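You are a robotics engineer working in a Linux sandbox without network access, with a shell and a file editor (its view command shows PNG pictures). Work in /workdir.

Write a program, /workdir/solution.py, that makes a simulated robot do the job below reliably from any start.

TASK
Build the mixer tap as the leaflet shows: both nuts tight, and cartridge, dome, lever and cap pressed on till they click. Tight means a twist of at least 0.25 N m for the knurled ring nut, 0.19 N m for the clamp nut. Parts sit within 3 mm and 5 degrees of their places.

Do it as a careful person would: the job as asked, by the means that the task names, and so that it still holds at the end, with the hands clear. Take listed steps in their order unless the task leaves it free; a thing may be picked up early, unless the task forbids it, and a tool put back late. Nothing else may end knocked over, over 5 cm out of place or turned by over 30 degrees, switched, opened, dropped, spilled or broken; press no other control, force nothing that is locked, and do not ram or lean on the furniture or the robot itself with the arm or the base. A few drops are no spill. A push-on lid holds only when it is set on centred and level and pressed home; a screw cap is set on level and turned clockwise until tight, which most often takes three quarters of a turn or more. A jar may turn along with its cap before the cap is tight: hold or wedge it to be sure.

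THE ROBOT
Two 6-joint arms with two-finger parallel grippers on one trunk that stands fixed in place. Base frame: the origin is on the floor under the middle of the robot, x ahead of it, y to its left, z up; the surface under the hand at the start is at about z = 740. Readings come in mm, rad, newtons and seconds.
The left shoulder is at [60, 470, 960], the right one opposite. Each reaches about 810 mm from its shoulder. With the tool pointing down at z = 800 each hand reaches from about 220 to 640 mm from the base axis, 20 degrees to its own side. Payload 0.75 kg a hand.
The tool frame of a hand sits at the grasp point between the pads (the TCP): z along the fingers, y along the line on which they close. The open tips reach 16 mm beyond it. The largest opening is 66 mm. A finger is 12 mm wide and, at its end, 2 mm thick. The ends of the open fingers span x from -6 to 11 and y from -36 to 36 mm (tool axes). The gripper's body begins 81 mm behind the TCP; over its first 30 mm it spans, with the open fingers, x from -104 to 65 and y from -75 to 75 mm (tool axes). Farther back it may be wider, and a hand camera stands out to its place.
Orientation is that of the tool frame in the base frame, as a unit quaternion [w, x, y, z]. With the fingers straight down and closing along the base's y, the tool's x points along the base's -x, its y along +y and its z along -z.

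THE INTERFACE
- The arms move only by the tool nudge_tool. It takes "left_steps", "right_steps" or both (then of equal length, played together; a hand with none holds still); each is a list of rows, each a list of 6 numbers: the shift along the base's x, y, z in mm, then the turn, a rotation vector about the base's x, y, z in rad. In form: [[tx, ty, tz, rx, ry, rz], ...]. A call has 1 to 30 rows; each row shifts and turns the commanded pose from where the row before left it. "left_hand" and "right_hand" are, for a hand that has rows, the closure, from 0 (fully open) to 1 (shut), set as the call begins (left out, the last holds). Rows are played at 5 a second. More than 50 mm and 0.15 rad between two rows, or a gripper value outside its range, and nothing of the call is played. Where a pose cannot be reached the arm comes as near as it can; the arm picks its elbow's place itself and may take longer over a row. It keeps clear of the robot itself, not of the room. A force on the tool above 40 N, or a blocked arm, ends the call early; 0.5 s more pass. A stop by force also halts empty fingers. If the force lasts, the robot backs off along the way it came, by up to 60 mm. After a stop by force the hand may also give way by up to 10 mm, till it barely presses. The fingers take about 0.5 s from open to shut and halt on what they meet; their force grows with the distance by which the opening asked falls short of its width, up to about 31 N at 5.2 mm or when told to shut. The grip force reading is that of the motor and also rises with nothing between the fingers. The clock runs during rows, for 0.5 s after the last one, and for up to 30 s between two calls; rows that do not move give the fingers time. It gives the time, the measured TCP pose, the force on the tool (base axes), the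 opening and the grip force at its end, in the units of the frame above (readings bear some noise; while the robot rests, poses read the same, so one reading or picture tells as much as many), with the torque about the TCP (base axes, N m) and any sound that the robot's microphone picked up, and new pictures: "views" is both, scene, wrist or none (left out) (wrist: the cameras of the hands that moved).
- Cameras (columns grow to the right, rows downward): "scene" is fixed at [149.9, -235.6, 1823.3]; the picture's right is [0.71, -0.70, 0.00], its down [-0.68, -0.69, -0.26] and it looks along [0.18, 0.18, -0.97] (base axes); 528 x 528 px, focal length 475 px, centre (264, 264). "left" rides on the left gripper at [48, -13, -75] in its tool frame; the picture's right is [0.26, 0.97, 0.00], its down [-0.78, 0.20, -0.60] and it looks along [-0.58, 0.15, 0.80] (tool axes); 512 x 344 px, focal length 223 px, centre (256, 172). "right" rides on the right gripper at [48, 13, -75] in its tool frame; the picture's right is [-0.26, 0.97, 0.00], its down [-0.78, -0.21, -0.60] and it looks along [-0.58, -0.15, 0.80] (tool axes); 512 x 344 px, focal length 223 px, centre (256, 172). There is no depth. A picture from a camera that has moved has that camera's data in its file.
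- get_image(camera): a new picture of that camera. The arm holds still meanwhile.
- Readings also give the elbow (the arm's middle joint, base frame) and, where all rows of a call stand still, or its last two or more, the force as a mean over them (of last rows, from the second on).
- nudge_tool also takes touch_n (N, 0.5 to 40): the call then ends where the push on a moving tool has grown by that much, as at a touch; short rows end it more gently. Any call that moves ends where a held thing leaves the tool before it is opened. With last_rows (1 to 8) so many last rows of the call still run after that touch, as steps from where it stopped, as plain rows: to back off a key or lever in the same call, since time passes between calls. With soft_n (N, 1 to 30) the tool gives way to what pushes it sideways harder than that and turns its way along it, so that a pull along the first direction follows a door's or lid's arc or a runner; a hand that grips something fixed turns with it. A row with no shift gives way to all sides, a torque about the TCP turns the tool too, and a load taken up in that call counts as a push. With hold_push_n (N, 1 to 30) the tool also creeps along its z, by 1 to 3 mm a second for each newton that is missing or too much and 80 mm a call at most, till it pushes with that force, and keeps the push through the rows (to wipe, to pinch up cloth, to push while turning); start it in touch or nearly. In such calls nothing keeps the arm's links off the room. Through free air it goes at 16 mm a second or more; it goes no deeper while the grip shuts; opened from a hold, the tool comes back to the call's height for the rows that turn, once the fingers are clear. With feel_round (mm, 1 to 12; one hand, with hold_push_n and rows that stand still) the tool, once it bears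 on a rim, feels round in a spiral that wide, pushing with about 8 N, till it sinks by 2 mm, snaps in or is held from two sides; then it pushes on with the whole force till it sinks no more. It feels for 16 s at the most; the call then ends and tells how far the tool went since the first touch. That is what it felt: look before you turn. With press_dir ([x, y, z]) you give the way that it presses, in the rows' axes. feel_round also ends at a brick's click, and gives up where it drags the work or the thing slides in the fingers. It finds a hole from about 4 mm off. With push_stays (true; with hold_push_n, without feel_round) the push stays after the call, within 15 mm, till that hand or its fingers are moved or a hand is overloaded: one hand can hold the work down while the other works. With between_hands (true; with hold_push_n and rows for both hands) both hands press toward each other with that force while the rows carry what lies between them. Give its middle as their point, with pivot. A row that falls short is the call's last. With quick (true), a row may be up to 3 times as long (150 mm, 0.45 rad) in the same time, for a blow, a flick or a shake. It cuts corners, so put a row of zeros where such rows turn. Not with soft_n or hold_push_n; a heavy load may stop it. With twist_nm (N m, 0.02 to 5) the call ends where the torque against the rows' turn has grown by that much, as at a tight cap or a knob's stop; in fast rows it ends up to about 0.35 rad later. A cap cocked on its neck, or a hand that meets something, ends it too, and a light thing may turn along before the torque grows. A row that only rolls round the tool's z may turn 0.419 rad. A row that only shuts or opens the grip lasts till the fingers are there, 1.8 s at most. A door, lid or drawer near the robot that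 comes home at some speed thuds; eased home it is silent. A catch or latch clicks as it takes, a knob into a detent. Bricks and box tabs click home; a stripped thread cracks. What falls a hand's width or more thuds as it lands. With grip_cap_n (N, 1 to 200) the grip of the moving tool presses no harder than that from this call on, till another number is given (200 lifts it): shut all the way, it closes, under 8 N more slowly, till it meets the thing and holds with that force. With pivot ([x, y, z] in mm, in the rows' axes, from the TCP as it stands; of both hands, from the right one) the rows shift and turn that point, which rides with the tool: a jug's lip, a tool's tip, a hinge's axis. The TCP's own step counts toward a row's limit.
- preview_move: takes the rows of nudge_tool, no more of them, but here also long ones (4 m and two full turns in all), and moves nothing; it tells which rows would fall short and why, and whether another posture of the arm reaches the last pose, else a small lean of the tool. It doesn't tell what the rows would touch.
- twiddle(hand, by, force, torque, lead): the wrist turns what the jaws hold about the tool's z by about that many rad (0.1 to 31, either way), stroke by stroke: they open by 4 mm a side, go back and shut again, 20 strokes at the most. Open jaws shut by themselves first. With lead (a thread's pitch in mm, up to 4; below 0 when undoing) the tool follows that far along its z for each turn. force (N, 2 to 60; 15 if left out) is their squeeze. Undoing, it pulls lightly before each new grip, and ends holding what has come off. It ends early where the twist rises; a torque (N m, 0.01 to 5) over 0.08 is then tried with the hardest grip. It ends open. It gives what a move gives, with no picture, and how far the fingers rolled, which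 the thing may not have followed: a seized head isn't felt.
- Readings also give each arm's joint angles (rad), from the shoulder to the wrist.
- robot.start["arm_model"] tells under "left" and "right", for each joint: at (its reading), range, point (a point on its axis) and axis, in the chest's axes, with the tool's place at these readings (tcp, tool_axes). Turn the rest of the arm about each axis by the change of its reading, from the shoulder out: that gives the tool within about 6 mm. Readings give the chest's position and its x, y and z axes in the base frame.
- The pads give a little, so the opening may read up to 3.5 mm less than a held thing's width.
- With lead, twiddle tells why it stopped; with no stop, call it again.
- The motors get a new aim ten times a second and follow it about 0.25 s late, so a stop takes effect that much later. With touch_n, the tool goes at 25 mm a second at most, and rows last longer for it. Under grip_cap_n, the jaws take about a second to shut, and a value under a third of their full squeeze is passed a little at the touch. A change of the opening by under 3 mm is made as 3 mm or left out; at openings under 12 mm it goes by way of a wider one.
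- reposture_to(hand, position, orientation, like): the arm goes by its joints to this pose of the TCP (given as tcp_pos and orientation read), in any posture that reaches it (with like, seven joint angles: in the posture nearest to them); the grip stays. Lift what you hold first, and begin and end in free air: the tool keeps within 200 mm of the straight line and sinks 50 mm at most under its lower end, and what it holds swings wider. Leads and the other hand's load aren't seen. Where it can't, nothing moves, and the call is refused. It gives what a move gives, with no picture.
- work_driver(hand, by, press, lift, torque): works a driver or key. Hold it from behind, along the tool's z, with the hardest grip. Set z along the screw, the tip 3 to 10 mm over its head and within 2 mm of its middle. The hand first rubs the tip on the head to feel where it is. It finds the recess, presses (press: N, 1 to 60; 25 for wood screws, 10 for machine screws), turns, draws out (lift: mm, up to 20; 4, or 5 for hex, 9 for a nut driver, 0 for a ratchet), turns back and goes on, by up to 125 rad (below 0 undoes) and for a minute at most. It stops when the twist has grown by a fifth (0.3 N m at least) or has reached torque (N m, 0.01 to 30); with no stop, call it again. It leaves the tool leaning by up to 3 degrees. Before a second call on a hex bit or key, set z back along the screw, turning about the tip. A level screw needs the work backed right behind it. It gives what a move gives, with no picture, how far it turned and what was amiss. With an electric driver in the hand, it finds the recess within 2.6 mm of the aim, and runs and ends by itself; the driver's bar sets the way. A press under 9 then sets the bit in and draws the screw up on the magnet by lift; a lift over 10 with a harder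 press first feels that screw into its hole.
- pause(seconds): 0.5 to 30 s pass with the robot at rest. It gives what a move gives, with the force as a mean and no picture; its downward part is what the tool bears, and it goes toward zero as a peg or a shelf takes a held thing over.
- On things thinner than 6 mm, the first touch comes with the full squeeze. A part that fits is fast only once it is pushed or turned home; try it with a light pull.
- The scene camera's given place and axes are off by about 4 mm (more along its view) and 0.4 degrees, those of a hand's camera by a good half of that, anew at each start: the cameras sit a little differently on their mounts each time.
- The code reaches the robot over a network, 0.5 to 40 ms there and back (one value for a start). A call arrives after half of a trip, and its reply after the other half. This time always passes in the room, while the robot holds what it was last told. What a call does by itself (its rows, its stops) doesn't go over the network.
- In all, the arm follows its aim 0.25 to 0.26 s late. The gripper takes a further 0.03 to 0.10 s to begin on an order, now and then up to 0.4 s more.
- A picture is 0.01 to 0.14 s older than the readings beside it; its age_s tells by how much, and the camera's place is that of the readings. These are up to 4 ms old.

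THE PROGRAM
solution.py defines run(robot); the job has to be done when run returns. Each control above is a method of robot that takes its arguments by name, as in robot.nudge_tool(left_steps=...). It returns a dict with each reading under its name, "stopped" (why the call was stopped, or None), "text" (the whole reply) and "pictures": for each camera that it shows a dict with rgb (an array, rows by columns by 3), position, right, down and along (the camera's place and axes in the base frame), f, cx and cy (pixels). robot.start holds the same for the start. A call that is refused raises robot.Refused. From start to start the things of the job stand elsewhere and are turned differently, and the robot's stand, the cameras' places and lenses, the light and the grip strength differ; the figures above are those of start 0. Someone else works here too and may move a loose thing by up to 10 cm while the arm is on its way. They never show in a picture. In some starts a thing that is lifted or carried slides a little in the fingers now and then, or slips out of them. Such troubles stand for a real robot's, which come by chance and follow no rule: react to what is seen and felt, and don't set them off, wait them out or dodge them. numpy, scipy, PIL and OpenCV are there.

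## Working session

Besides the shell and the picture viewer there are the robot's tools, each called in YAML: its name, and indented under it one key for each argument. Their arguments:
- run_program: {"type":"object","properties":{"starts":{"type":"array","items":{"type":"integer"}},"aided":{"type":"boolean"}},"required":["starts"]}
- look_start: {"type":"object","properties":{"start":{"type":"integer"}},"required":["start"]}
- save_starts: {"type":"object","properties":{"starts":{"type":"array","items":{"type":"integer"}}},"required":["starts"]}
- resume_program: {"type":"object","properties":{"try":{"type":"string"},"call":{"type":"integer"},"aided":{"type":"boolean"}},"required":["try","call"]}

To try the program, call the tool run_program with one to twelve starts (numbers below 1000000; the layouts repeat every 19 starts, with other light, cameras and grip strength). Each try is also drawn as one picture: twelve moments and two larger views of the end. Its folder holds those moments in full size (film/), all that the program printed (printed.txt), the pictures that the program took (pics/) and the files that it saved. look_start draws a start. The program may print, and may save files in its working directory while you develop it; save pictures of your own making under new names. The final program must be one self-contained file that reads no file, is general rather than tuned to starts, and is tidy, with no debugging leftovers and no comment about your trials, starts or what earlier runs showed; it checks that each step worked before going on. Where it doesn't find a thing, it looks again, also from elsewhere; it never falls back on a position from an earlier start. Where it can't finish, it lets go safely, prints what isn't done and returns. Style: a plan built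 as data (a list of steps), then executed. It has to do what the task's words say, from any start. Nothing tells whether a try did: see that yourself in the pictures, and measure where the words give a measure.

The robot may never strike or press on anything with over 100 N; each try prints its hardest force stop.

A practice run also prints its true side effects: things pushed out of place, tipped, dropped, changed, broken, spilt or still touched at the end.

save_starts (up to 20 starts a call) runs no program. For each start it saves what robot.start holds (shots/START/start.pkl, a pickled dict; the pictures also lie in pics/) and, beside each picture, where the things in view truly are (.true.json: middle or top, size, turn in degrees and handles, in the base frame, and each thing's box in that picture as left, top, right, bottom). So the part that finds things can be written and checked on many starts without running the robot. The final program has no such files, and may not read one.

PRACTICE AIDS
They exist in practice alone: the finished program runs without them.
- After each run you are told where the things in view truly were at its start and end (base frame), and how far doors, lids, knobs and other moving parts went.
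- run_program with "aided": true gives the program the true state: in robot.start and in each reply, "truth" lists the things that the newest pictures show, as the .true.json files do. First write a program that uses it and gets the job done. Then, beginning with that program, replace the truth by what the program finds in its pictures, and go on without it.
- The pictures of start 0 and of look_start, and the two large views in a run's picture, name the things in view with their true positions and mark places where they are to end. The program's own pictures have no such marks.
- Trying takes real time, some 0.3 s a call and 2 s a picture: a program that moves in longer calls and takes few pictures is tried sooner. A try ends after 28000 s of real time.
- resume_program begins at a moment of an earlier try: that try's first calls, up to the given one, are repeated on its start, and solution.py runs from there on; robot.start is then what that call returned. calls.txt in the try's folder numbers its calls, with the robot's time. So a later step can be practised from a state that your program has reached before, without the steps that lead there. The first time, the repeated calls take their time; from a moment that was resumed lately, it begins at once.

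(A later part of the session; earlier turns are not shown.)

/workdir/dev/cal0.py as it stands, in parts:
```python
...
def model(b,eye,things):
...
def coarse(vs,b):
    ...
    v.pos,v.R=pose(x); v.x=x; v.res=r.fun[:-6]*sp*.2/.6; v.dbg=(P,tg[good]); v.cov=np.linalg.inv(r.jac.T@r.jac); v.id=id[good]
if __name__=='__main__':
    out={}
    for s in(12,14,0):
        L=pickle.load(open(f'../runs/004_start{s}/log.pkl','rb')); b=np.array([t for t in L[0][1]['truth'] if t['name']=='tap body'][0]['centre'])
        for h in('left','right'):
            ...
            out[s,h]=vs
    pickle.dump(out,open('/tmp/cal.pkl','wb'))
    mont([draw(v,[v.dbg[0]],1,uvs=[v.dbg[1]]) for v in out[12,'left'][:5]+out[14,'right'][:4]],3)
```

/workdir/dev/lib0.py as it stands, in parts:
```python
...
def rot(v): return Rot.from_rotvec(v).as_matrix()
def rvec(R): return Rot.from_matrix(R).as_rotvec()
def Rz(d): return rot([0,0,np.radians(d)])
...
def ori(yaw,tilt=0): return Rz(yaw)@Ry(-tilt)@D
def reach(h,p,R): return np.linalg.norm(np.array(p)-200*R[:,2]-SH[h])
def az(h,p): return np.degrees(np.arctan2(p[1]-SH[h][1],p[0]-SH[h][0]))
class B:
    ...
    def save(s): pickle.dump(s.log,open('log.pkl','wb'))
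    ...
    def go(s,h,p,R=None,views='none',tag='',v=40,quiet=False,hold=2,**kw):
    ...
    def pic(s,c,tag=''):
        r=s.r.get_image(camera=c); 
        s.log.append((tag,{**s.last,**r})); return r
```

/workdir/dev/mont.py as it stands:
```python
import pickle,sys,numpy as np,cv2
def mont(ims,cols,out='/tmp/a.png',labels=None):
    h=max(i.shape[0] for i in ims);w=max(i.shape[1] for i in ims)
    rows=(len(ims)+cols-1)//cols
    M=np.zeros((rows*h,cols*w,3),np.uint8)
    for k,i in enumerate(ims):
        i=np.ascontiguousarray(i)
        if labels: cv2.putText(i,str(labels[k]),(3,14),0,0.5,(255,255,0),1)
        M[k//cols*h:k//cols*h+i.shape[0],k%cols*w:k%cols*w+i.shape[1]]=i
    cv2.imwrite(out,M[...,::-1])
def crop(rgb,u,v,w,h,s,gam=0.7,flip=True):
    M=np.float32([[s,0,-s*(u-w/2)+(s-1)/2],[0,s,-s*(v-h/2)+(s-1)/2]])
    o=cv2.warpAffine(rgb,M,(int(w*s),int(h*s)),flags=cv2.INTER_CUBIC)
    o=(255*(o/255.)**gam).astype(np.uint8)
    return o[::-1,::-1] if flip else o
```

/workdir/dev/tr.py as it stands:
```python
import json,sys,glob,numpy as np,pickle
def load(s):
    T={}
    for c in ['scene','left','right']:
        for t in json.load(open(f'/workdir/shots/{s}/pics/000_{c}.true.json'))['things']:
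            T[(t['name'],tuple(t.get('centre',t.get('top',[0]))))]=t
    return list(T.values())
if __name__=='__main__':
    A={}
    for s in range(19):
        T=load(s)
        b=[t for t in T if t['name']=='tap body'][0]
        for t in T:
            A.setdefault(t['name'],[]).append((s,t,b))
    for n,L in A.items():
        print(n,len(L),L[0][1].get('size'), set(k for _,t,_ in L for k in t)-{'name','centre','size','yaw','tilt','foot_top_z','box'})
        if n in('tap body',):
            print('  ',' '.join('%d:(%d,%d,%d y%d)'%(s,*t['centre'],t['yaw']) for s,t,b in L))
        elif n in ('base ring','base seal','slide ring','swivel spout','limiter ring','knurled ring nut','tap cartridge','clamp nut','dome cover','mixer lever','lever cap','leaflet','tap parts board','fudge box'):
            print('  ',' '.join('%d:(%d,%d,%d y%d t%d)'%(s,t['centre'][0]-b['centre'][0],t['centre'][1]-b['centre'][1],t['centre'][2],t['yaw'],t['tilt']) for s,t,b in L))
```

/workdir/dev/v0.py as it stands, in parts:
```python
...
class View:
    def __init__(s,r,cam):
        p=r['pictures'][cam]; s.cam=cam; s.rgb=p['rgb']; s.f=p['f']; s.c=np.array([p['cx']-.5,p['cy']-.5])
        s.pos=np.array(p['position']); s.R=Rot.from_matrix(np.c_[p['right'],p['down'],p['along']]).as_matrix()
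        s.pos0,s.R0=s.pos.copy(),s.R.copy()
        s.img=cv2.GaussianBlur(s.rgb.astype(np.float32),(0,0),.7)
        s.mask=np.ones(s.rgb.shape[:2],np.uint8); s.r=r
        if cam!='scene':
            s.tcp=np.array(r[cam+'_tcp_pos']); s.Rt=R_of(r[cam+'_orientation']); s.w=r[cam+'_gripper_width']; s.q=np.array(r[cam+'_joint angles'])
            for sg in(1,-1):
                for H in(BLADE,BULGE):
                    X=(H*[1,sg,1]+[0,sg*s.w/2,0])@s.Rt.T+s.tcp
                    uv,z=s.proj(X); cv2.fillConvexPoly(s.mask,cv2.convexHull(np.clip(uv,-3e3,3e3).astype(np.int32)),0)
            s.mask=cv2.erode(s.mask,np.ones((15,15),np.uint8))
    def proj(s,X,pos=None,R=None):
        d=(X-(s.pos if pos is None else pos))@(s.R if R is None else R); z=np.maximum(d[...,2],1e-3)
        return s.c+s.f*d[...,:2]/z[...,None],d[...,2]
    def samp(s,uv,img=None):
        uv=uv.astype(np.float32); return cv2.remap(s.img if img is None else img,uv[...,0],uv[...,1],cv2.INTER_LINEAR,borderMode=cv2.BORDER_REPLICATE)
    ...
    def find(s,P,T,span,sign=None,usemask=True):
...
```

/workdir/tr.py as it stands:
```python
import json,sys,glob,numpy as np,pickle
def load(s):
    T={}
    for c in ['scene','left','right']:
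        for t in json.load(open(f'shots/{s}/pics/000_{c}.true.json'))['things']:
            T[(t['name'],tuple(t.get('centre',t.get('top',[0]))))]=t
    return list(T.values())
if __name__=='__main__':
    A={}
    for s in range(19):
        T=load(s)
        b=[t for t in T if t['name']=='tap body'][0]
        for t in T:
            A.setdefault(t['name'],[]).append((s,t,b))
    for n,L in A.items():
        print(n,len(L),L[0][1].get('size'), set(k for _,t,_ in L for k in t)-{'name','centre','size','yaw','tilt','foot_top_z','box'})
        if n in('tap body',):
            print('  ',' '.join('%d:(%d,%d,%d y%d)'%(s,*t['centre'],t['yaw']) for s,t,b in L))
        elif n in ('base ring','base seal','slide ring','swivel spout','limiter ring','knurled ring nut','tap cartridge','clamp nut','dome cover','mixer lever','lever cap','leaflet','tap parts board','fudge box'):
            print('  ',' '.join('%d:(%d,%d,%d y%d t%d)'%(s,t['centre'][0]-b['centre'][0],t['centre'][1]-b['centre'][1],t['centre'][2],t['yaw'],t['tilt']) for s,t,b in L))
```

View /tmp/a.png

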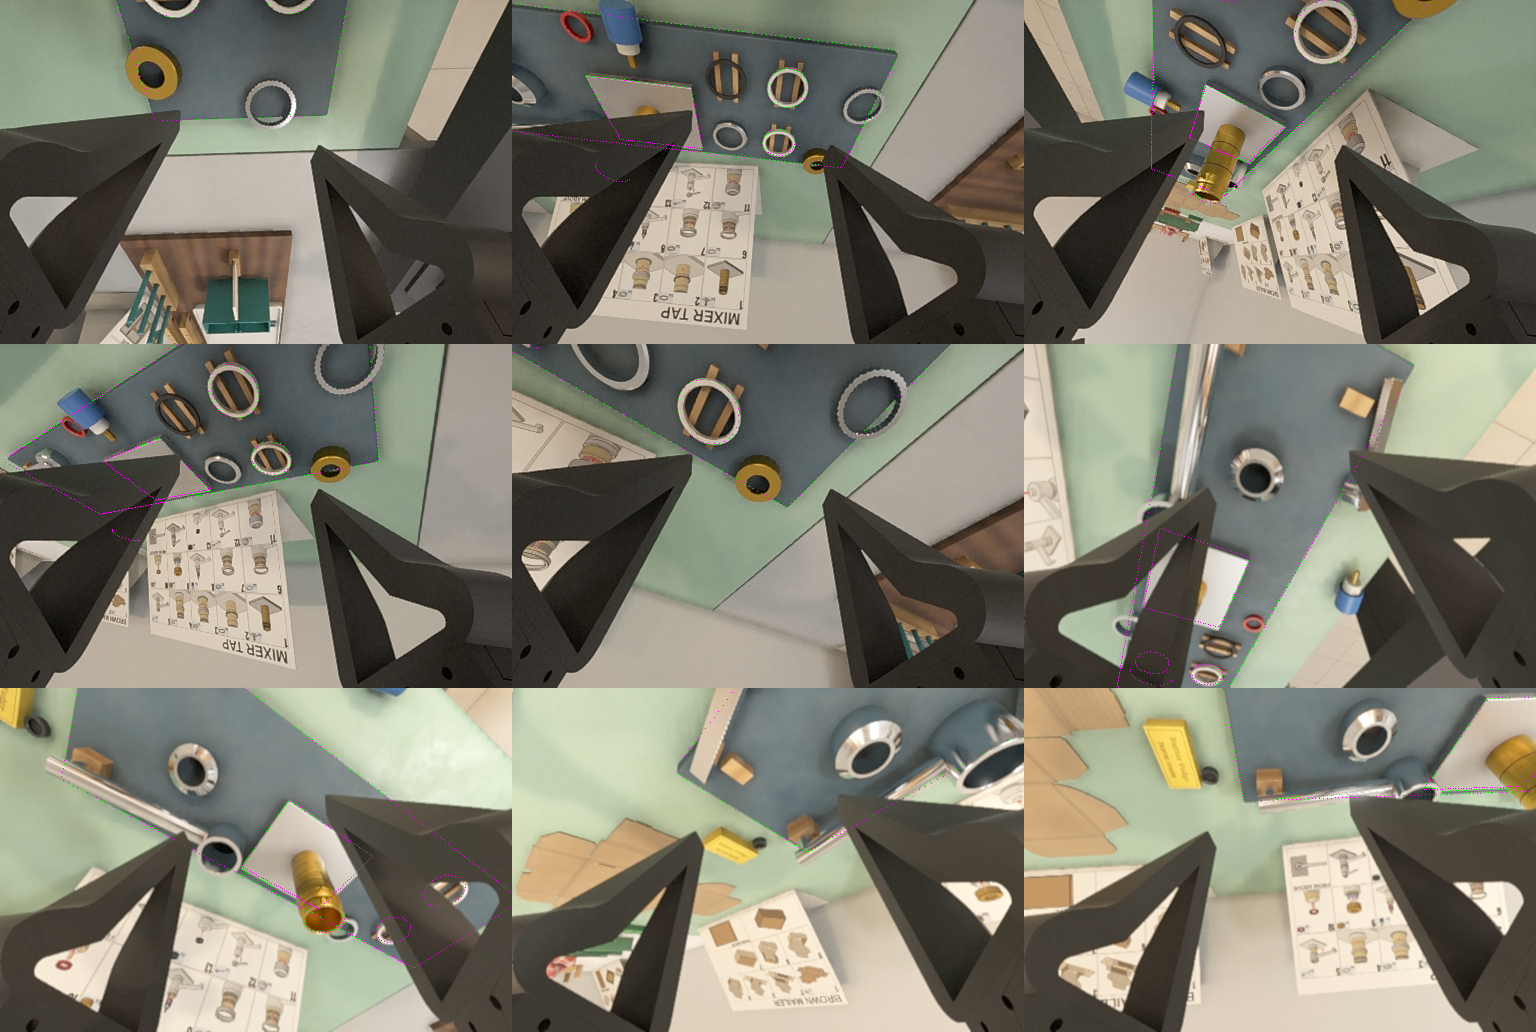

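```bash
cd /workdir/dev; cat > cal1.py <<'E'
from v0 import *
from cal0 import model,coarse
np.set_printoptions(precision=2)
J=[0,1,3,4,5,6]
def chain(am,q):
    R=np.eye(3);t=np.array([0,0,960.]);A=[];P=[]
    for j in J:
        a=R@am['axis'][j];p=R@am['point'][j]+t;A.append(a/np.linalg.norm(a));P.append(p)
        Q=rot(A[-1]*(q[j]-am['at'][j]));R=Q@R;t=Q@(t-p)+p
    return np.array(A),np.array(P),R@am['tcp']+t,R@np.array(am['tool_axes']).T
def torques(A,P,tcp,Rt):
    wr=P[4]; ms=[(2,(P[1]+P[2])/2,.8),(3,(P[2]+wr)/2,.7),(6,tcp+Rt@[-15,0,-110],.9)]
    return np.array([sum(np.cross(x-P[i],[0,0,-9.81e-3*m])@A[i] for n,x,m in ms if i<n) for i in range(6)])
def pose(v,dq,mt):
    p=v.pos0+v.R0@mt[3:]; R=v.R0@rot(np.radians(mt[:3]))
    for i in range(5,-1,-1):
        Q=rot(v.A[i]*np.radians(dq[i]));p=Q@(p-v.P[i])+v.P[i];R=Q@R
    return p,R
def jac(v,P,n):
    d=(P-v.pos)@v.R; g=v.f/d[:,2:]*np.c_[n,-(n*d[:,:2]).sum(1)/d[:,2]]; g=g@v.R.T
    Jq=np.stack([-(g*np.cross(v.A[i],P-v.P[i])).sum(1) for i in range(6)],1)*np.pi/180
    Jm=np.c_[-np.cross(P-v.pos,g)@v.R*np.pi/180,-g@v.R]
    return Jq,Jm,g
def feats(v,kind):
    F=[np.eye(6)]; sg=[[3]*6]
    if 't' in kind: F.append(np.diag(v.tau)[:,1:]); sg.append([1,1,3,3,3])
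    if 's' in kind: F.append(np.diag(np.tanh(v.tau/.03))[:,1:]); sg.append([1]*5)
    if 'g' in kind: F.append(np.diag(v.q[J]-v.qm)); sg.append([1]*6)
    if 'd' in kind: F.append(np.diag(v.dir)); sg.append([1]*6)
    return np.hstack(F),np.concatenate(sg)
def solve(vs,b,kind,sq,spans,th=None,mt=None):
    nf=len(feats(vs[0],kind)[1]); sg=np.r_[feats(vs[0],kind)[1],[.15]*3,[2]*3]
    th=np.zeros(nf) if th is None else np.r_[th,np.zeros(nf)][:nf]; mt=np.zeros(6) if mt is None else mt
    for sp in spans:
        for v in vs:
            v.F=feats(v,kind)[0]
            if sp:
                P,T,s_,id=model(b,v.pos,None); tg,n,good,st=v.find(P,T,sp,-s_); v.m=(P[good],tg[good],n[good]); v.sp=sp; v.id=id[good]
        for it in range(3):
            H=np.diag(1/sg**2); g=-np.r_[th,mt]/sg**2; ev=0
            for v in vs:
                P,tg,n=v.m; v.pos,v.R=pose(v,v.F@th+v.e,mt); r=((tg-v.proj(P)[0])*n).sum(1); v.res=r
                s=max(v.sp*.2,.4); w=1/(1+(r/s)**2)/s**2*.15
                Jq,Jm,_=jac(v,P,n); Jg=np.c_[Jq@v.F,Jm]
                v.Hee=np.linalg.inv(Jq.T@(Jq*w[:,None])+np.diag(1/sq**2)); v.Heg=Jq.T@(Jg*w[:,None]); v.ge=Jq.T@(w*r)-v.e/sq**2
                H+=Jg.T@(Jg*w[:,None])-v.Heg.T@v.Hee@v.Heg; g+=Jg.T@(w*r)-v.Heg.T@v.Hee@v.ge
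            d=np.linalg.solve(H,g); th=th+d[:nf]; mt=mt+d[nf:]
            for v in vs: v.e=v.e+v.Hee@(v.ge-v.Heg@d); v.pos,v.R=pose(v,v.F@th+v.e,mt)
    return th,mt,np.sqrt(np.diag(np.linalg.inv(H)))
def loadset(run,h):
    L=pickle.load(open(f'../runs/{run}/log.pkl','rb')); b=np.array([t for t in L[0][1]['truth'] if t['name']=='tap body'][0]['centre'])
    am=L[0][1]['arm_model'][h]; vs=[View(r,h) for t,r in L if t=='cal' and h in r['pictures']]
    for v in vs:
        v.A,v.P,tcp,Rt=chain(am,v.q); v.fk=tcp-v.tcp; v.tau=torques(v.A,v.P,tcp,Rt); v.e=np.zeros(6)
        F=np.array(v.r[h+'_mean force']); M=np.array(v.r[h+'_torque'])
        v.fr=np.array([v.A[i]@(M+np.cross(tcp-v.P[i],F)/1000) for i in range(6)]); v.dir=np.tanh(v.fr/[1,1,1,.1,.1,.03])
    for v in vs: v.qm=np.mean([u.q[J] for u in vs],0)
    return vs,b
if __name__=='__main__':
    out={}
    for s in(12,14,0):
        for h in('left','right'):
            vs,b=loadset(f'004_start{s}',h)
            x=coarse(vs,b)
            for v in vs: v.pos,v.R=v.pos0+v.R0@x[3:],v.R0@rot(np.radians(x[:3]))
            th,mt,_=solve(vs,b,'',np.full(6,.1),(20,16,12,12,8))
            th,mt,sd=solve(vs,b,'t',np.full(6,.3),(10,8,6,4,3,2),th,mt)
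            print(s,h,'fk',np.abs([v.fk for v in vs]).max(0),'inl',np.mean([(abs(v.res)<.7).mean() for v in vs]).round(2),np.min([(abs(v.res)<.7).mean() for v in vs]).round(2))
            print('  off',th[:6],'comp',th[6:],'mt',mt,'e',np.std([v.e for v in vs],0))
            out[s,h]=(vs,b,th,mt)
    pickle.dump(out,open('/tmp/cal.pkl','wb'))
E
time python3 cal1.py
```

```text
12 left fk [0.62 0.66 1.  ] inl 0.78 0.54
  off [-1.31 -0.43  0.21  2.1   1.16  3.91] comp [ 0.01  0.05  0.26 -0.26 -0.13] mt [-0.18  0.08  0.03  1.57 -2.08 -6.65] e [0.1  0.14 0.08 0.1  0.11 0.07]
12 right fk [0.38 0.66 0.59] inl 0.76 0.55
  off [-0.67 -1.92  1.08  2.49 -1.86 -1.48] comp [ 0.1   0.07  1.79 -0.53 -0.09] mt [-0.06  0.02  0.    1.8  -0.74 -0.38] e [0.21 0.14 0.07 0.17 0.15 0.07]
14 left fk [0.64 0.6  0.56] inl 0.69 0.4
  off [-0.8  -1.15  0.25  3.25 -1.44  0.09] comp [ 0.08  0.22  0.75 -0.69 -0.04] mt [-0.15  0.13  0.1   1.05 -0.88  1.81] e [0.14 0.21 0.1  0.13 0.12 0.12]
14 right fk [0.65 0.57 0.55] inl 0.75 0.53
  off [ 0.89 -1.34  0.14 -1.75 -1.26 -1.22] comp [ 0.03  0.28  0.95 -0.33 -0.01] mt [-0.1  -0.   -0.02  1.34 -1.76 -2.19] e [0.1  0.14 0.06 0.11 0.12 0.06]
0 left fk [0.62 0.55 0.62] inl 0.77 0.59
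  off [-0.51  0.46 -1.27  0.52  1.24 -1.97] comp [ 0.    0.19 -0.21 -0.79 -0.13] mt [-0.25  0.06  0.04  0.45  0.32 -4.11] e [0.13 0.14 0.08 0.13 0.1  0.08]
0 right fk [0.52 0.67 0.86] inl 0.81 0.67
  off [ 0.61 -0.7   0.55 -1.44 -0.1  -0.24] comp [ 0.06 -0.11  0.68  0.27 -0.01] mt [-0.22 -0.09 -0.06 -1.28 -0.8  -0.65] e [0.11 0.15 0.08 0.13 0.12 0.13]
real	0m20.358s
user	0m19.276s
sys	0m1.071s
```

```bash
cd /workdir/dev; cat > geo0.py <<'E'
from cal1 import *
out=pickle.load(open('/tmp/cal.pkl','rb'))
def calviews(run,s,tags=None):
    L=pickle.load(open(f'../runs/{run}/log.pkl','rb')); R=[]
    for h in('left','right'):
        _,b,th,mt=out[s,h]; am=L[0][1]['arm_model'][h]
        vs=[View(r,h) for t,r in L[1:] if h in r['pictures'] and t not in('leaf','open','grip')]
        for v in vs:
            v.A,v.P,tcp,Rt=chain(am,v.q); v.tau=torques(v.A,v.P,tcp,Rt); v.e=np.zeros(6); v.pos,v.R=pose(v,feats(v,'t')[0]@th,mt)
        R+=vs
    return R,b
def rz(vs,c,rs,zs,dmax=260,R=np.eye(3)):
    M=0;W=0
    t=np.arange(72)*np.pi/36; U=np.c_[np.cos(t),np.sin(t),0*t]@R.T; Tn=np.c_[-np.sin(t),np.cos(t),0*t]@R.T
    for v in vs:
        d=np.linalg.norm(v.pos-c-R[:,2]*zs.mean())
        if d>dmax: continue
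        P=c+rs[None,:,None,None]*U+zs[:,None,None,None]*R[:,2]; uv,z=v.proj(P); ok=v.ok(uv,z)
        if ok.mean()<.4: continue
        tt=v.proj(P+.1*Tn)[0]-uv; tt/=np.linalg.norm(tt,axis=-1,keepdims=True); n=tt[...,::-1]*[1,-1]
        sh=uv.shape[:-1]; f=lambda a: v.samp(np.clip(a,-99,999).reshape(len(zs),-1,2)).reshape(*sh,3)
        g=np.linalg.norm(f(uv+n*.5)-f(uv-n*.5),axis=-1); g=g/np.percentile(g[ok],98)
        w=(150/d)**2; M=M+w*(np.minimum(g,1)*ok).sum(-1); W=W+w*ok.sum(-1)
    return M/np.maximum(W,1e-6)
def show(M,rs,zs,name):
    im=cv2.applyColorMap((255*(M/M.max())**2).astype(np.uint8),cv2.COLORMAP_INFERNO)[::-1,:,::-1]
    im=cv2.resize(im,None,fx=2.5,fy=2.5).copy()
    from scipy.ndimage import maximum_filter
    pk=np.argwhere((M==maximum_filter(M,(7,5)))&(M>.55*M.max())); pk=sorted(pk,key=lambda p:-M[tuple(p)])[:7]
    print(name,' '.join('(r%.1f z%.1f %.2f)'%(rs[j],zs[i],M[i,j]) for i,j in pk))
    return im
if __name__=='__main__':
    v3,b=calviews('003_start12',12); vs=v3+out[12,'left'][0]+out[12,'right'][0]
    parts={'seal':(366,26,763),'basering':(466,26,756),'slide':(466,111,763),'slide2':(366,111,763),'dome':(411,-289,756),'cap':(411,-369,756),'lever':(348,-289,756),'sleeve':(478,-214,790),'ringnut':(381,223,756),'clamp':(499,184,756),'limiter':(322,-157,756),'tube':(441,-99,856)}
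    rs=np.arange(2,32,.25); zs=np.arange(-3,36,.25); ims=[]
    for n,c in parts.items(): ims.append(show(rz(vs,np.array(c,float),rs,zs),rs,zs,n))
    mont(ims,6,labels=list(parts))
E
python3 geo0.py
```

```text
seal (r15.8 z2.2 0.31) (r3.5 z14.5 0.30) (r9.0 z2.2 0.30) (r17.0 z-2.5 0.29) (r2.0 z18.8 0.29) (r20.5 z3.5 0.27) (r20.0 z6.8 0.26)
basering (r23.2 z11.0 0.70) (r29.8 z9.5 0.66) (r25.0 z13.8 0.48) (r28.5 z5.5 0.43)
slide (r28.0 z6.2 0.58) (r23.5 z5.2 0.55) (r25.5 z8.8 0.47) (r24.2 z9.8 0.42) (r28.2 z1.8 0.39) (r22.2 z1.5 0.38) (r24.2 z-1.0 0.33)
slide2 (r27.8 z5.0 0.58) (r23.0 z4.2 0.57) (r28.0 z0.2 0.52) (r23.0 z-0.2 0.49) (r22.5 z11.2 0.46) (r25.5 z7.8 0.46) (r26.8 z10.5 0.42)
dome (r16.8 z34.8 0.57) (r19.0 z35.2 0.43) (r28.2 z26.5 0.36) (r28.8 z27.8 0.36) (r27.8 z23.2 0.33)
cap (r13.2 z6.2 0.52) (r12.5 z12.8 0.45) (r8.8 z0.2 0.36) (r4.8 z-3.0 0.30)
lever (r21.8 z20.8 0.39) (r20.2 z24.8 0.38) (r3.8 z15.5 0.34) (r3.0 z13.5 0.33) (r18.8 z28.2 0.33) (r7.5 z30.8 0.32) (r7.5 z25.8 0.31)
sleeve (r22.0 z25.2 0.57) (r25.2 z22.0 0.44) (r27.5 z25.0 0.32)
ringnut (r23.2 z12.0 0.52) (r26.0 z6.2 0.44) (r28.0 z12.2 0.42) (r26.0 z-1.0 0.29) (r25.5 z0.0 0.29) (r25.0 z1.2 0.29)
clamp (r12.5 z20.8 0.53) (r24.5 z20.0 0.40) (r13.2 z16.2 0.31)
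limiter (r11.2 z11.2 0.50) (r9.0 z17.2 0.43) (r9.2 z15.0 0.42) (r7.5 z10.5 0.42) (r18.2 z8.2 0.37) (r2.5 z22.8 0.35) (r7.0 z-3.0 0.35)
tube (r18.2 z27.8 0.50) (r24.5 z20.8 0.32) (r25.5 z21.5 0.32) (r9.8 z0.5 0.29) (r29.0 z16.2 0.28)
```

View /tmp/a.png

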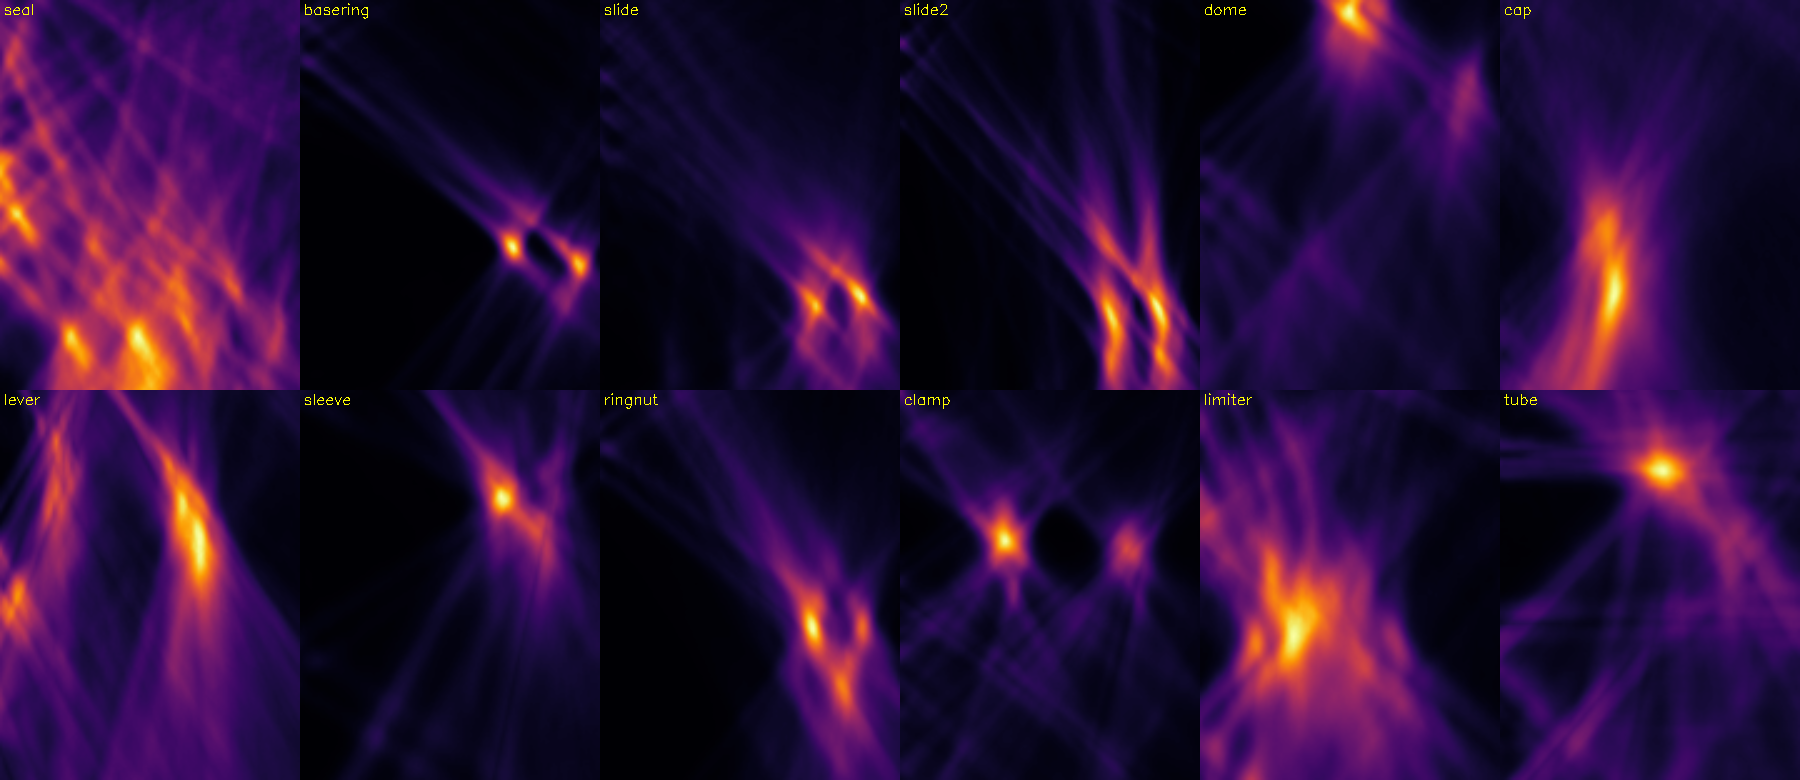

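```bash
cd /workdir/dev
python3 -c "
import pickle,numpy as np,cv2
for s in range(19):
    d=pickle.load(open(f'../shots/{s}/start.pkl','rb'));o=[]
    for h in('left','right'):
        g=d['pictures'][h]['rgb'].astype(np.float32).mean(2)
        def gr(s): b=cv2.GaussianBlur(g,(0,0),s); return np.percentile(np.hypot(cv2.Sobel(b,5,1,0),cv2.Sobel(b,5,0,1)),99.7)
        o+=['%.2f n%.1f m%d'%(gr(.4)/gr(2),np.median(np.abs(g-cv2.GaussianBlur(g,(0,0),1.5))),g.mean())]
    print(s,o,end='; ')
"
```

```text
0 ['2.64 n1.6 m83', '2.35 n0.8 m77']; 1 ['2.17 n1.4 m116', '1.87 n1.9 m116']; 2 ['2.17 n1.2 m93', '2.13 n1.3 m92']; 3 ['2.58 n1.0 m107', '2.30 n2.0 m106']; 4 ['2.61 n0.6 m97', '2.37 n1.9 m119']; 5 ['2.64 n0.7 m86', '2.01 n0.7 m98']; 6 ['2.21 n1.0 m83', '2.86 n1.3 m94']; 7 ['2.52 n1.6 m104', '2.83 n1.3 m95']; 8 ['2.53 n0.9 m86', '2.80 n0.7 m84']; 9 ['2.73 n0.7 m86', '2.36 n1.3 m90']; 10 ['2.01 n1.4 m95', '2.31 n0.8 m110']; 11 ['2.31 n1.1 m91', '2.80 n0.8 m83']; 12 ['2.66 n0.9 m81', '1.82 n1.5 m90']; 13 ['2.68 n0.7 m94', '2.04 n1.4 m119']; 14 ['2.58 n0.5 m173', '2.03 n0.8 m123']; 15 ['2.41 n0.7 m102', '2.97 n1.5 m98']; 16 ['2.15 n0.7 m123', '2.10 n1.9 m129']; 17 ['2.78 n0.9 m118', '2.51 n2.0 m117']; 18 ['2.80 n1.7 m99', '2.30 n1.4 m103']; 
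```

```bash
cd /workdir; cat >> dev/lib0.py <<'E'
BOX=np.array([[-32,32,-77,77,-200,-72],[-118,-30,-32,32,-160,-78],[25,68,-32,32,-110,-60],[-28,24,31,62,-75,-28],[-28,24,-62,-31,-75,-28],[-18,12,31,50,-28,-5],[-18,12,-50,-31,-28,-5],[-10,6,31,42,-5,17],[-10,6,-42,-31,-5,17]],float)
def clear(p,R,X):
    L=(X-p)@R; d=np.maximum(np.maximum(BOX[:,None,0::2]-L,L-BOX[:,None,1::2]),0)
    return np.linalg.norm(d,axis=2).min()
def cloud(truth):
    X=[]
    for t in truth:
        if 'centre' not in t or 'size' not in t or 'board' in t['name']: continue
        c=np.array(t['centre']); 
        if t['name']=='tap body':
            X+=[[c[0]+22*np.cos(a),c[1]+22*np.sin(a),z] for a in np.arange(0,6.3,.5) for z in np.arange(760,885,8)]
        elif t['name']=='leaflet':
            Z=Rz(t['yaw']+90)
            X+=[c+Z@[-96+135*s,y,-132+265*s] for s in np.linspace(0,1,25) for y in np.linspace(-210,210,30)]
        else:
            Z=Rz(t['yaw']); s=t['size']; z=t['foot_top_z'][1]
            X+=[[*(c+Z@[a*s[0]/2,b*s[1]/2,0])[:2],z] for a in np.linspace(-.8,.8,5) for b in np.linspace(-.9,.9,9)]
    return np.array(X)
E
cat > solution.py <<'E'
import sys; sys.path.insert(0,'/workdir/dev')
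from lib0 import *
from tr import load
def run(robot):
    b=B(robot); c=np.array(b.truth['tap body']['centre']); rng=np.random.default_rng(1)
    park={'left':[250,450,1050],'right':[250,-450,1050]}
    b.go('left',park['left'],D,quiet=True); b.go('right',park['right'],D,quiet=True)
    b.pic('scene','scene'); TT=b.log[-1][1]['truth']
    if not any(t['name']=='leaflet' for t in TT): TT=TT+[dict(name='leaflet',centre=c+[206,-90,53],size=[0,0,0],yaw=-90)]
    X=cloud(TT)
    def visit(h,p,R,tag):
        up=np.array([p[0],p[1],max(p[2],940)]); p0,R0=b.cmd[h]; p0=np.array([p0[0],p0[1],max(p0[2],940)])
        if max(reach(h,p,R),reach(h,up,R))>595 or np.linalg.norm(rvec(R@R0.T))>2.5: return False
        if min(clear(p+(up-p)*t,R,X) for t in np.linspace(0,1,6))<18 or p[0]<230: return False
        path=[(p0+(up-p0)*t,rot(rvec(R@R0.T)*t)@R0) for t in np.linspace(0,1,11)]
        if max(reach(h,*x) for x in path)>598 or min(clear(*x,X) for x in path)<15: return False
        if p0[2]>b.cmd[h][0][2]: b.go(h,p0,quiet=True,hold=0)
        if up[2]>p[2]: b.go(h,up,R,quiet=True,hold=0)
        b.go(h,p,R,'wrist',tag,quiet=True,hold=3); return True
    for h,sg in (('left',1),('right',-1)):
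        tg=[]
        for t in TT:
            if 'size' not in t or t['name'] in('leaflet','fudge box','tap parts board','cup divider'): continue
            p=np.array(t['centre']); p[2]=t['foot_top_z'][1]; n=t['name']
            if n=='swivel spout': tg.append((n,p+Rz(t['yaw'])@[0,-100,-20])); p=p+Rz(t['yaw'])@[0,86,0]
            if n=='mixer lever': tg.append((n,p+Rz(t['yaw'])@[0,-40,0])); p=p+Rz(t['yaw'])@[0,44,0]
            tg.append((n,p))
        tg=[(n,p) for n,p in tg if (p[1]-c[1]>60)==(h=='left')]
        for n,p in tg:
            for k,(y,tl,d) in enumerate(((-60,25,32),(0,-5,32),(70,20,32),(0,10,130))):
                for i in range(60):
                    R=ori(az(h,p)+y+rng.normal()*i,np.clip(tl+rng.normal()*i*.5,-20,40))
                    if visit(h,p-R[:,2]*(d+i*.4),R,n): break
        p0=b.cmd[h][0]; b.go(h,[p0[0],p0[1],max(p0[2],940)],quiet=True)
        b.go(h,park[h],D,'wrist','open',quiet=True)
    b.save()
E
```

```text
(no output)
```

run_program:
  starts: [8,7]
  aided: true

```text
start 8: the program ran to its end; ended at 300 s after 162 calls; force stops 0; side effects: none; picture: runs/005_start8/film.png
truly, at the start (base frame, mm): base seal middle [416.0, 26.0, 765.0], turned -90.0 degrees; base ring middle [516.0, 26.0, 762.0], turned -90.0 degrees; slide ring middle [416.0, 111.0, 766.0], turned -90.0 degrees; swivel spout middle [528.0, -300.0, 787.0], turned 0.0 degrees; slide ring middle [516.0, 111.0, 766.0], turned -90.0 degrees; limiter ring middle [346.0, -142.0, 752.0], turned 100.0 degrees; knurled ring nut middle [376.0, 220.0, 762.0], turned 76.0 degrees; tap cartridge middle [387.0, -67.0, 774.0], turned 124.0 degrees; clamp nut middle [531.0, 252.0, 762.0], turned 48.0 degrees; dome cover middle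 [461.0, -289.0, 772.0], turned -90.0 degrees; mixer lever middle [398.0, -333.0, 769.0], turned 0.0 degrees; lever cap middle [461.0, -420.0, 761.0], turned -13.0 degrees; tap body middle [491.0, -99.0, 820.0], turned -90.0 degrees; tap parts board middle [466.0, -99.0, 760.0], turned -90.0 degrees
truly, at the end (base frame, mm): base seal middle [416.0, 26.0, 765.0], turned -90.0 degrees; base ring middle [516.0, 26.0, 762.0], turned -90.0 degrees; slide ring middle [416.0, 111.0, 766.0], turned -90.0 degrees; swivel spout middle [528.0, -300.0, 787.0], turned 0.0 degrees; slide ring middle [516.0, 111.0, 766.0], turned -90.0 degrees; limiter ring middle [346.0, -142.0, 752.0], turned 100.0 degrees; knurled ring nut middle [376.0, 220.0, 762.0], turned 76.0 degrees; tap cartridge middle [387.0, -67.0, 774.0], turned 124.0 degrees; clamp nut middle [531.0, 252.0, 762.0], turned 48.0 degrees; dome cover middle [461.0, -289.0, 772.0], turned -90.0 degrees; mixer lever middle [398.0, -333.0, 769.0], turned 0.0 degrees; lever cap middle [461.0, -420.0, 761.0], turned -13.0 degrees; cup divider middle [493.0, 534.0, 806.0], turned -90.0 degrees; brown mailer left inner wall middle [408.0, -583.0, 741.0], turned to 0.0 degrees (shut 90.0, open 0.0); brown mailer left front ear middle [319.0, -661.0, 741.0], turned to -0.0 degrees (shut 90.0, open 0.0); brown mailer left wall top middle [408.0, -617.0, 741.0], turned to 0.0 degrees (shut 90.0, open 0.0)
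truly, parts that move: brown mailer left inner wall turns from 90 (shut) to 0 (open) degrees: 0 at the start, 0 to 0 on the way, 0 at the end; brown mailer left front ear turns from 90 (shut) to 0 (open) degrees: -0 at the start, -0 to -0 on the way, -0 at the end; brown mailer left wall top turns from 90 (shut) to 0 (open) degrees: 0 at the start, 0 to 0 on the way, 0 at the end; brown mailer left outer wall turns from 90 (shut) to 0 (open) degrees: -0 at the start, -0 to -0 on the way, -0 at the end; brown mailer left back ear turns from 90 (shut) to 0 (open) degrees: 0 at the start, 0 to 0 on the way, 0 at the end

start 7: the program ran to its end; ended at 286 s after 163 calls; force stops 0; side effects: none; picture: runs/005_start7/film.png
truly, at the start (base frame, mm): base seal middle [416.0, 26.0, 765.0], turned -90.0 degrees; base ring middle [516.0, 26.0, 762.0], turned -90.0 degrees; slide ring middle [416.0, 111.0, 766.0], turned -90.0 degrees; swivel spout middle [528.0, -300.0, 787.0], turned 0.0 degrees; slide ring middle [516.0, 111.0, 766.0], turned -90.0 degrees; limiter ring middle [372.0, -129.0, 760.0], turned 43.0 degrees; knurled ring nut middle [364.0, 240.0, 756.0], turned -168.0 degrees; tap cartridge middle [461.0, -214.0, 790.0], turned -90.0 degrees; clamp nut middle [446.0, 208.0, 766.0], turned 25.0 degrees; dome cover middle [461.0, -289.0, 772.0], turned -90.0 degrees; mixer lever middle [398.0, -333.0, 769.0], turned 0.0 degrees; lever cap middle [516.0, -457.0, 745.0], turned -12.0 degrees; tap body middle [491.0, -99.0, 820.0], turned -90.0 degrees; tap parts board middle [466.0, -99.0, 760.0], turned -90.0 degrees; leaflet middle [697.0, -200.0, 873.0], turned -92.0 degrees; fudge box middle [496.0, -512.0, 749.0], turned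 -3.0 degrees
truly, at the end (base frame, mm): base seal middle [416.0, 26.0, 765.0], turned -90.0 degrees; base ring middle [516.0, 26.0, 762.0], turned -90.0 degrees; slide ring middle [416.0, 111.0, 766.0], turned -90.0 degrees; swivel spout middle [528.0, -300.0, 787.0], turned 0.0 degrees; slide ring middle [516.0, 111.0, 766.0], turned -90.0 degrees; limiter ring middle [372.0, -129.0, 760.0], turned 43.0 degrees; knurled ring nut middle [364.0, 240.0, 756.0], turned -168.0 degrees; clamp nut middle [446.0, 208.0, 766.0], turned 25.0 degrees; dome cover middle [461.0, -289.0, 772.0], turned -90.0 degrees; mixer lever middle [398.0, -333.0, 769.0], turned 0.0 degrees; lever cap middle [516.0, -457.0, 745.0], turned -12.0 degrees; cup divider middle [493.0, 534.0, 806.0], turned -90.0 degrees; brown mailer left inner wall middle [409.0, -583.0, 741.0], turned to 0.0 degrees (shut 90.0, open 0.0); brown mailer left front ear middle [320.0, -661.0, 741.0], turned to -0.0 degrees (shut 90.0, open 0.0); brown mailer left wall top middle [409.0, -617.0, 741.0], turned to 0.0 degrees (shut 90.0, open 0.0); fudge box middle [496.0, -512.0, 749.0], turned -3.0 degrees
truly, parts that move: brown mailer left inner wall turns from 90 (shut) to 0 (open) degrees: 0 at the start, 0 to 0 on the way, 0 at the end; brown mailer left front ear turns from 90 (shut) to 0 (open) degrees: -0 at the start, -0 to -0 on the way, -0 at the end; brown mailer left wall top turns from 90 (shut) to 0 (open) degrees: 0 at the start, 0 to 0 on the way, 0 at the end; brown mailer left back ear turns from 90 (shut) to 0 (open) degrees: 0 at the start, 0 to 0 on the way, 0 at the end; brown mailer left lid wing turns from 90 (shut) to 0 (open) degrees: 0 at the start, 0 to 0 on the way, 0 at the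 end; brown mailer left outer wall turns from 90 (shut) to 0 (open) degrees: -0 at the start, -0 to -0 on the way, -0 at the end
```

```bash
cd /workdir/dev; python3 -c "
from mont import *
L=pickle.load(open('../runs/005_start8/log.pkl','rb'))[2:]
I=[(t,list(r['pictures'].values())[0]['rgb']) for t,r in L]
print([(k,t[:7]) for k,(t,i) in enumerate(I)])
L7=pickle.load(open('../runs/005_start7/log.pkl','rb'))[2:]
I7=[(t,list(r['pictures'].values())[0]['rgb']) for t,r in L7]
def sel(I,n,ks): a=[x for x in I if x[0]==n]; return [a[k] for k in ks if k<len(a)]
S=sel(I,'tap body',(0,2))+sel(I,'swivel spout',(0,2,4))+sel(I,'mixer lever',(0,4,6))+sel(I,'tap cartridge',(0,))+sel(I7,'tap cartridge',(0,1))+sel(I7,'lever cap',(0,))
mont([crop(i,256,105,170,170,2.3) for t,i in S],4,labels=[t for t,i in S])
"
```

```text
[(0, 'base se'), (1, 'base se'), (2, 'base se'), (3, 'base se'), (4, 'base ri'), (5, 'base ri'), (6, 'base ri'), (7, 'slide r'), (8, 'slide r'), (9, 'slide r'), (10, 'slide r'), (11, 'slide r'), (12, 'slide r'), (13, 'slide r'), (14, 'slide r'), (15, 'knurled'), (16, 'knurled'), (17, 'knurled'), (18, 'knurled'), (19, 'clamp n'), (20, 'clamp n'), (21, 'clamp n'), (22, 'clamp n'), (23, 'open'), (24, 'swivel '), (25, 'swivel '), (26, 'swivel '), (27, 'swivel '), (28, 'swivel '), (29, 'swivel '), (30, 'limiter'), (31, 'limiter'), (32, 'limiter'), (33, 'limiter'), (34, 'tap car'), (35, 'tap car'), (36, 'tap car'), (37, 'tap car'), (38, 'dome co'), (39, 'dome co'), (40, 'dome co'), (41, 'dome co'), (42, 'mixer l'), (43, 'mixer l'), (44, 'mixer l'), (45, 'mixer l'), (46, 'mixer l'), (47, 'mixer l'), (48, 'mixer l'), (49, 'mixer l'), (50, 'lever c'), (51, 'lever c'), (52, 'lever c'), (53, 'lever c'), (54, 'open')]
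```

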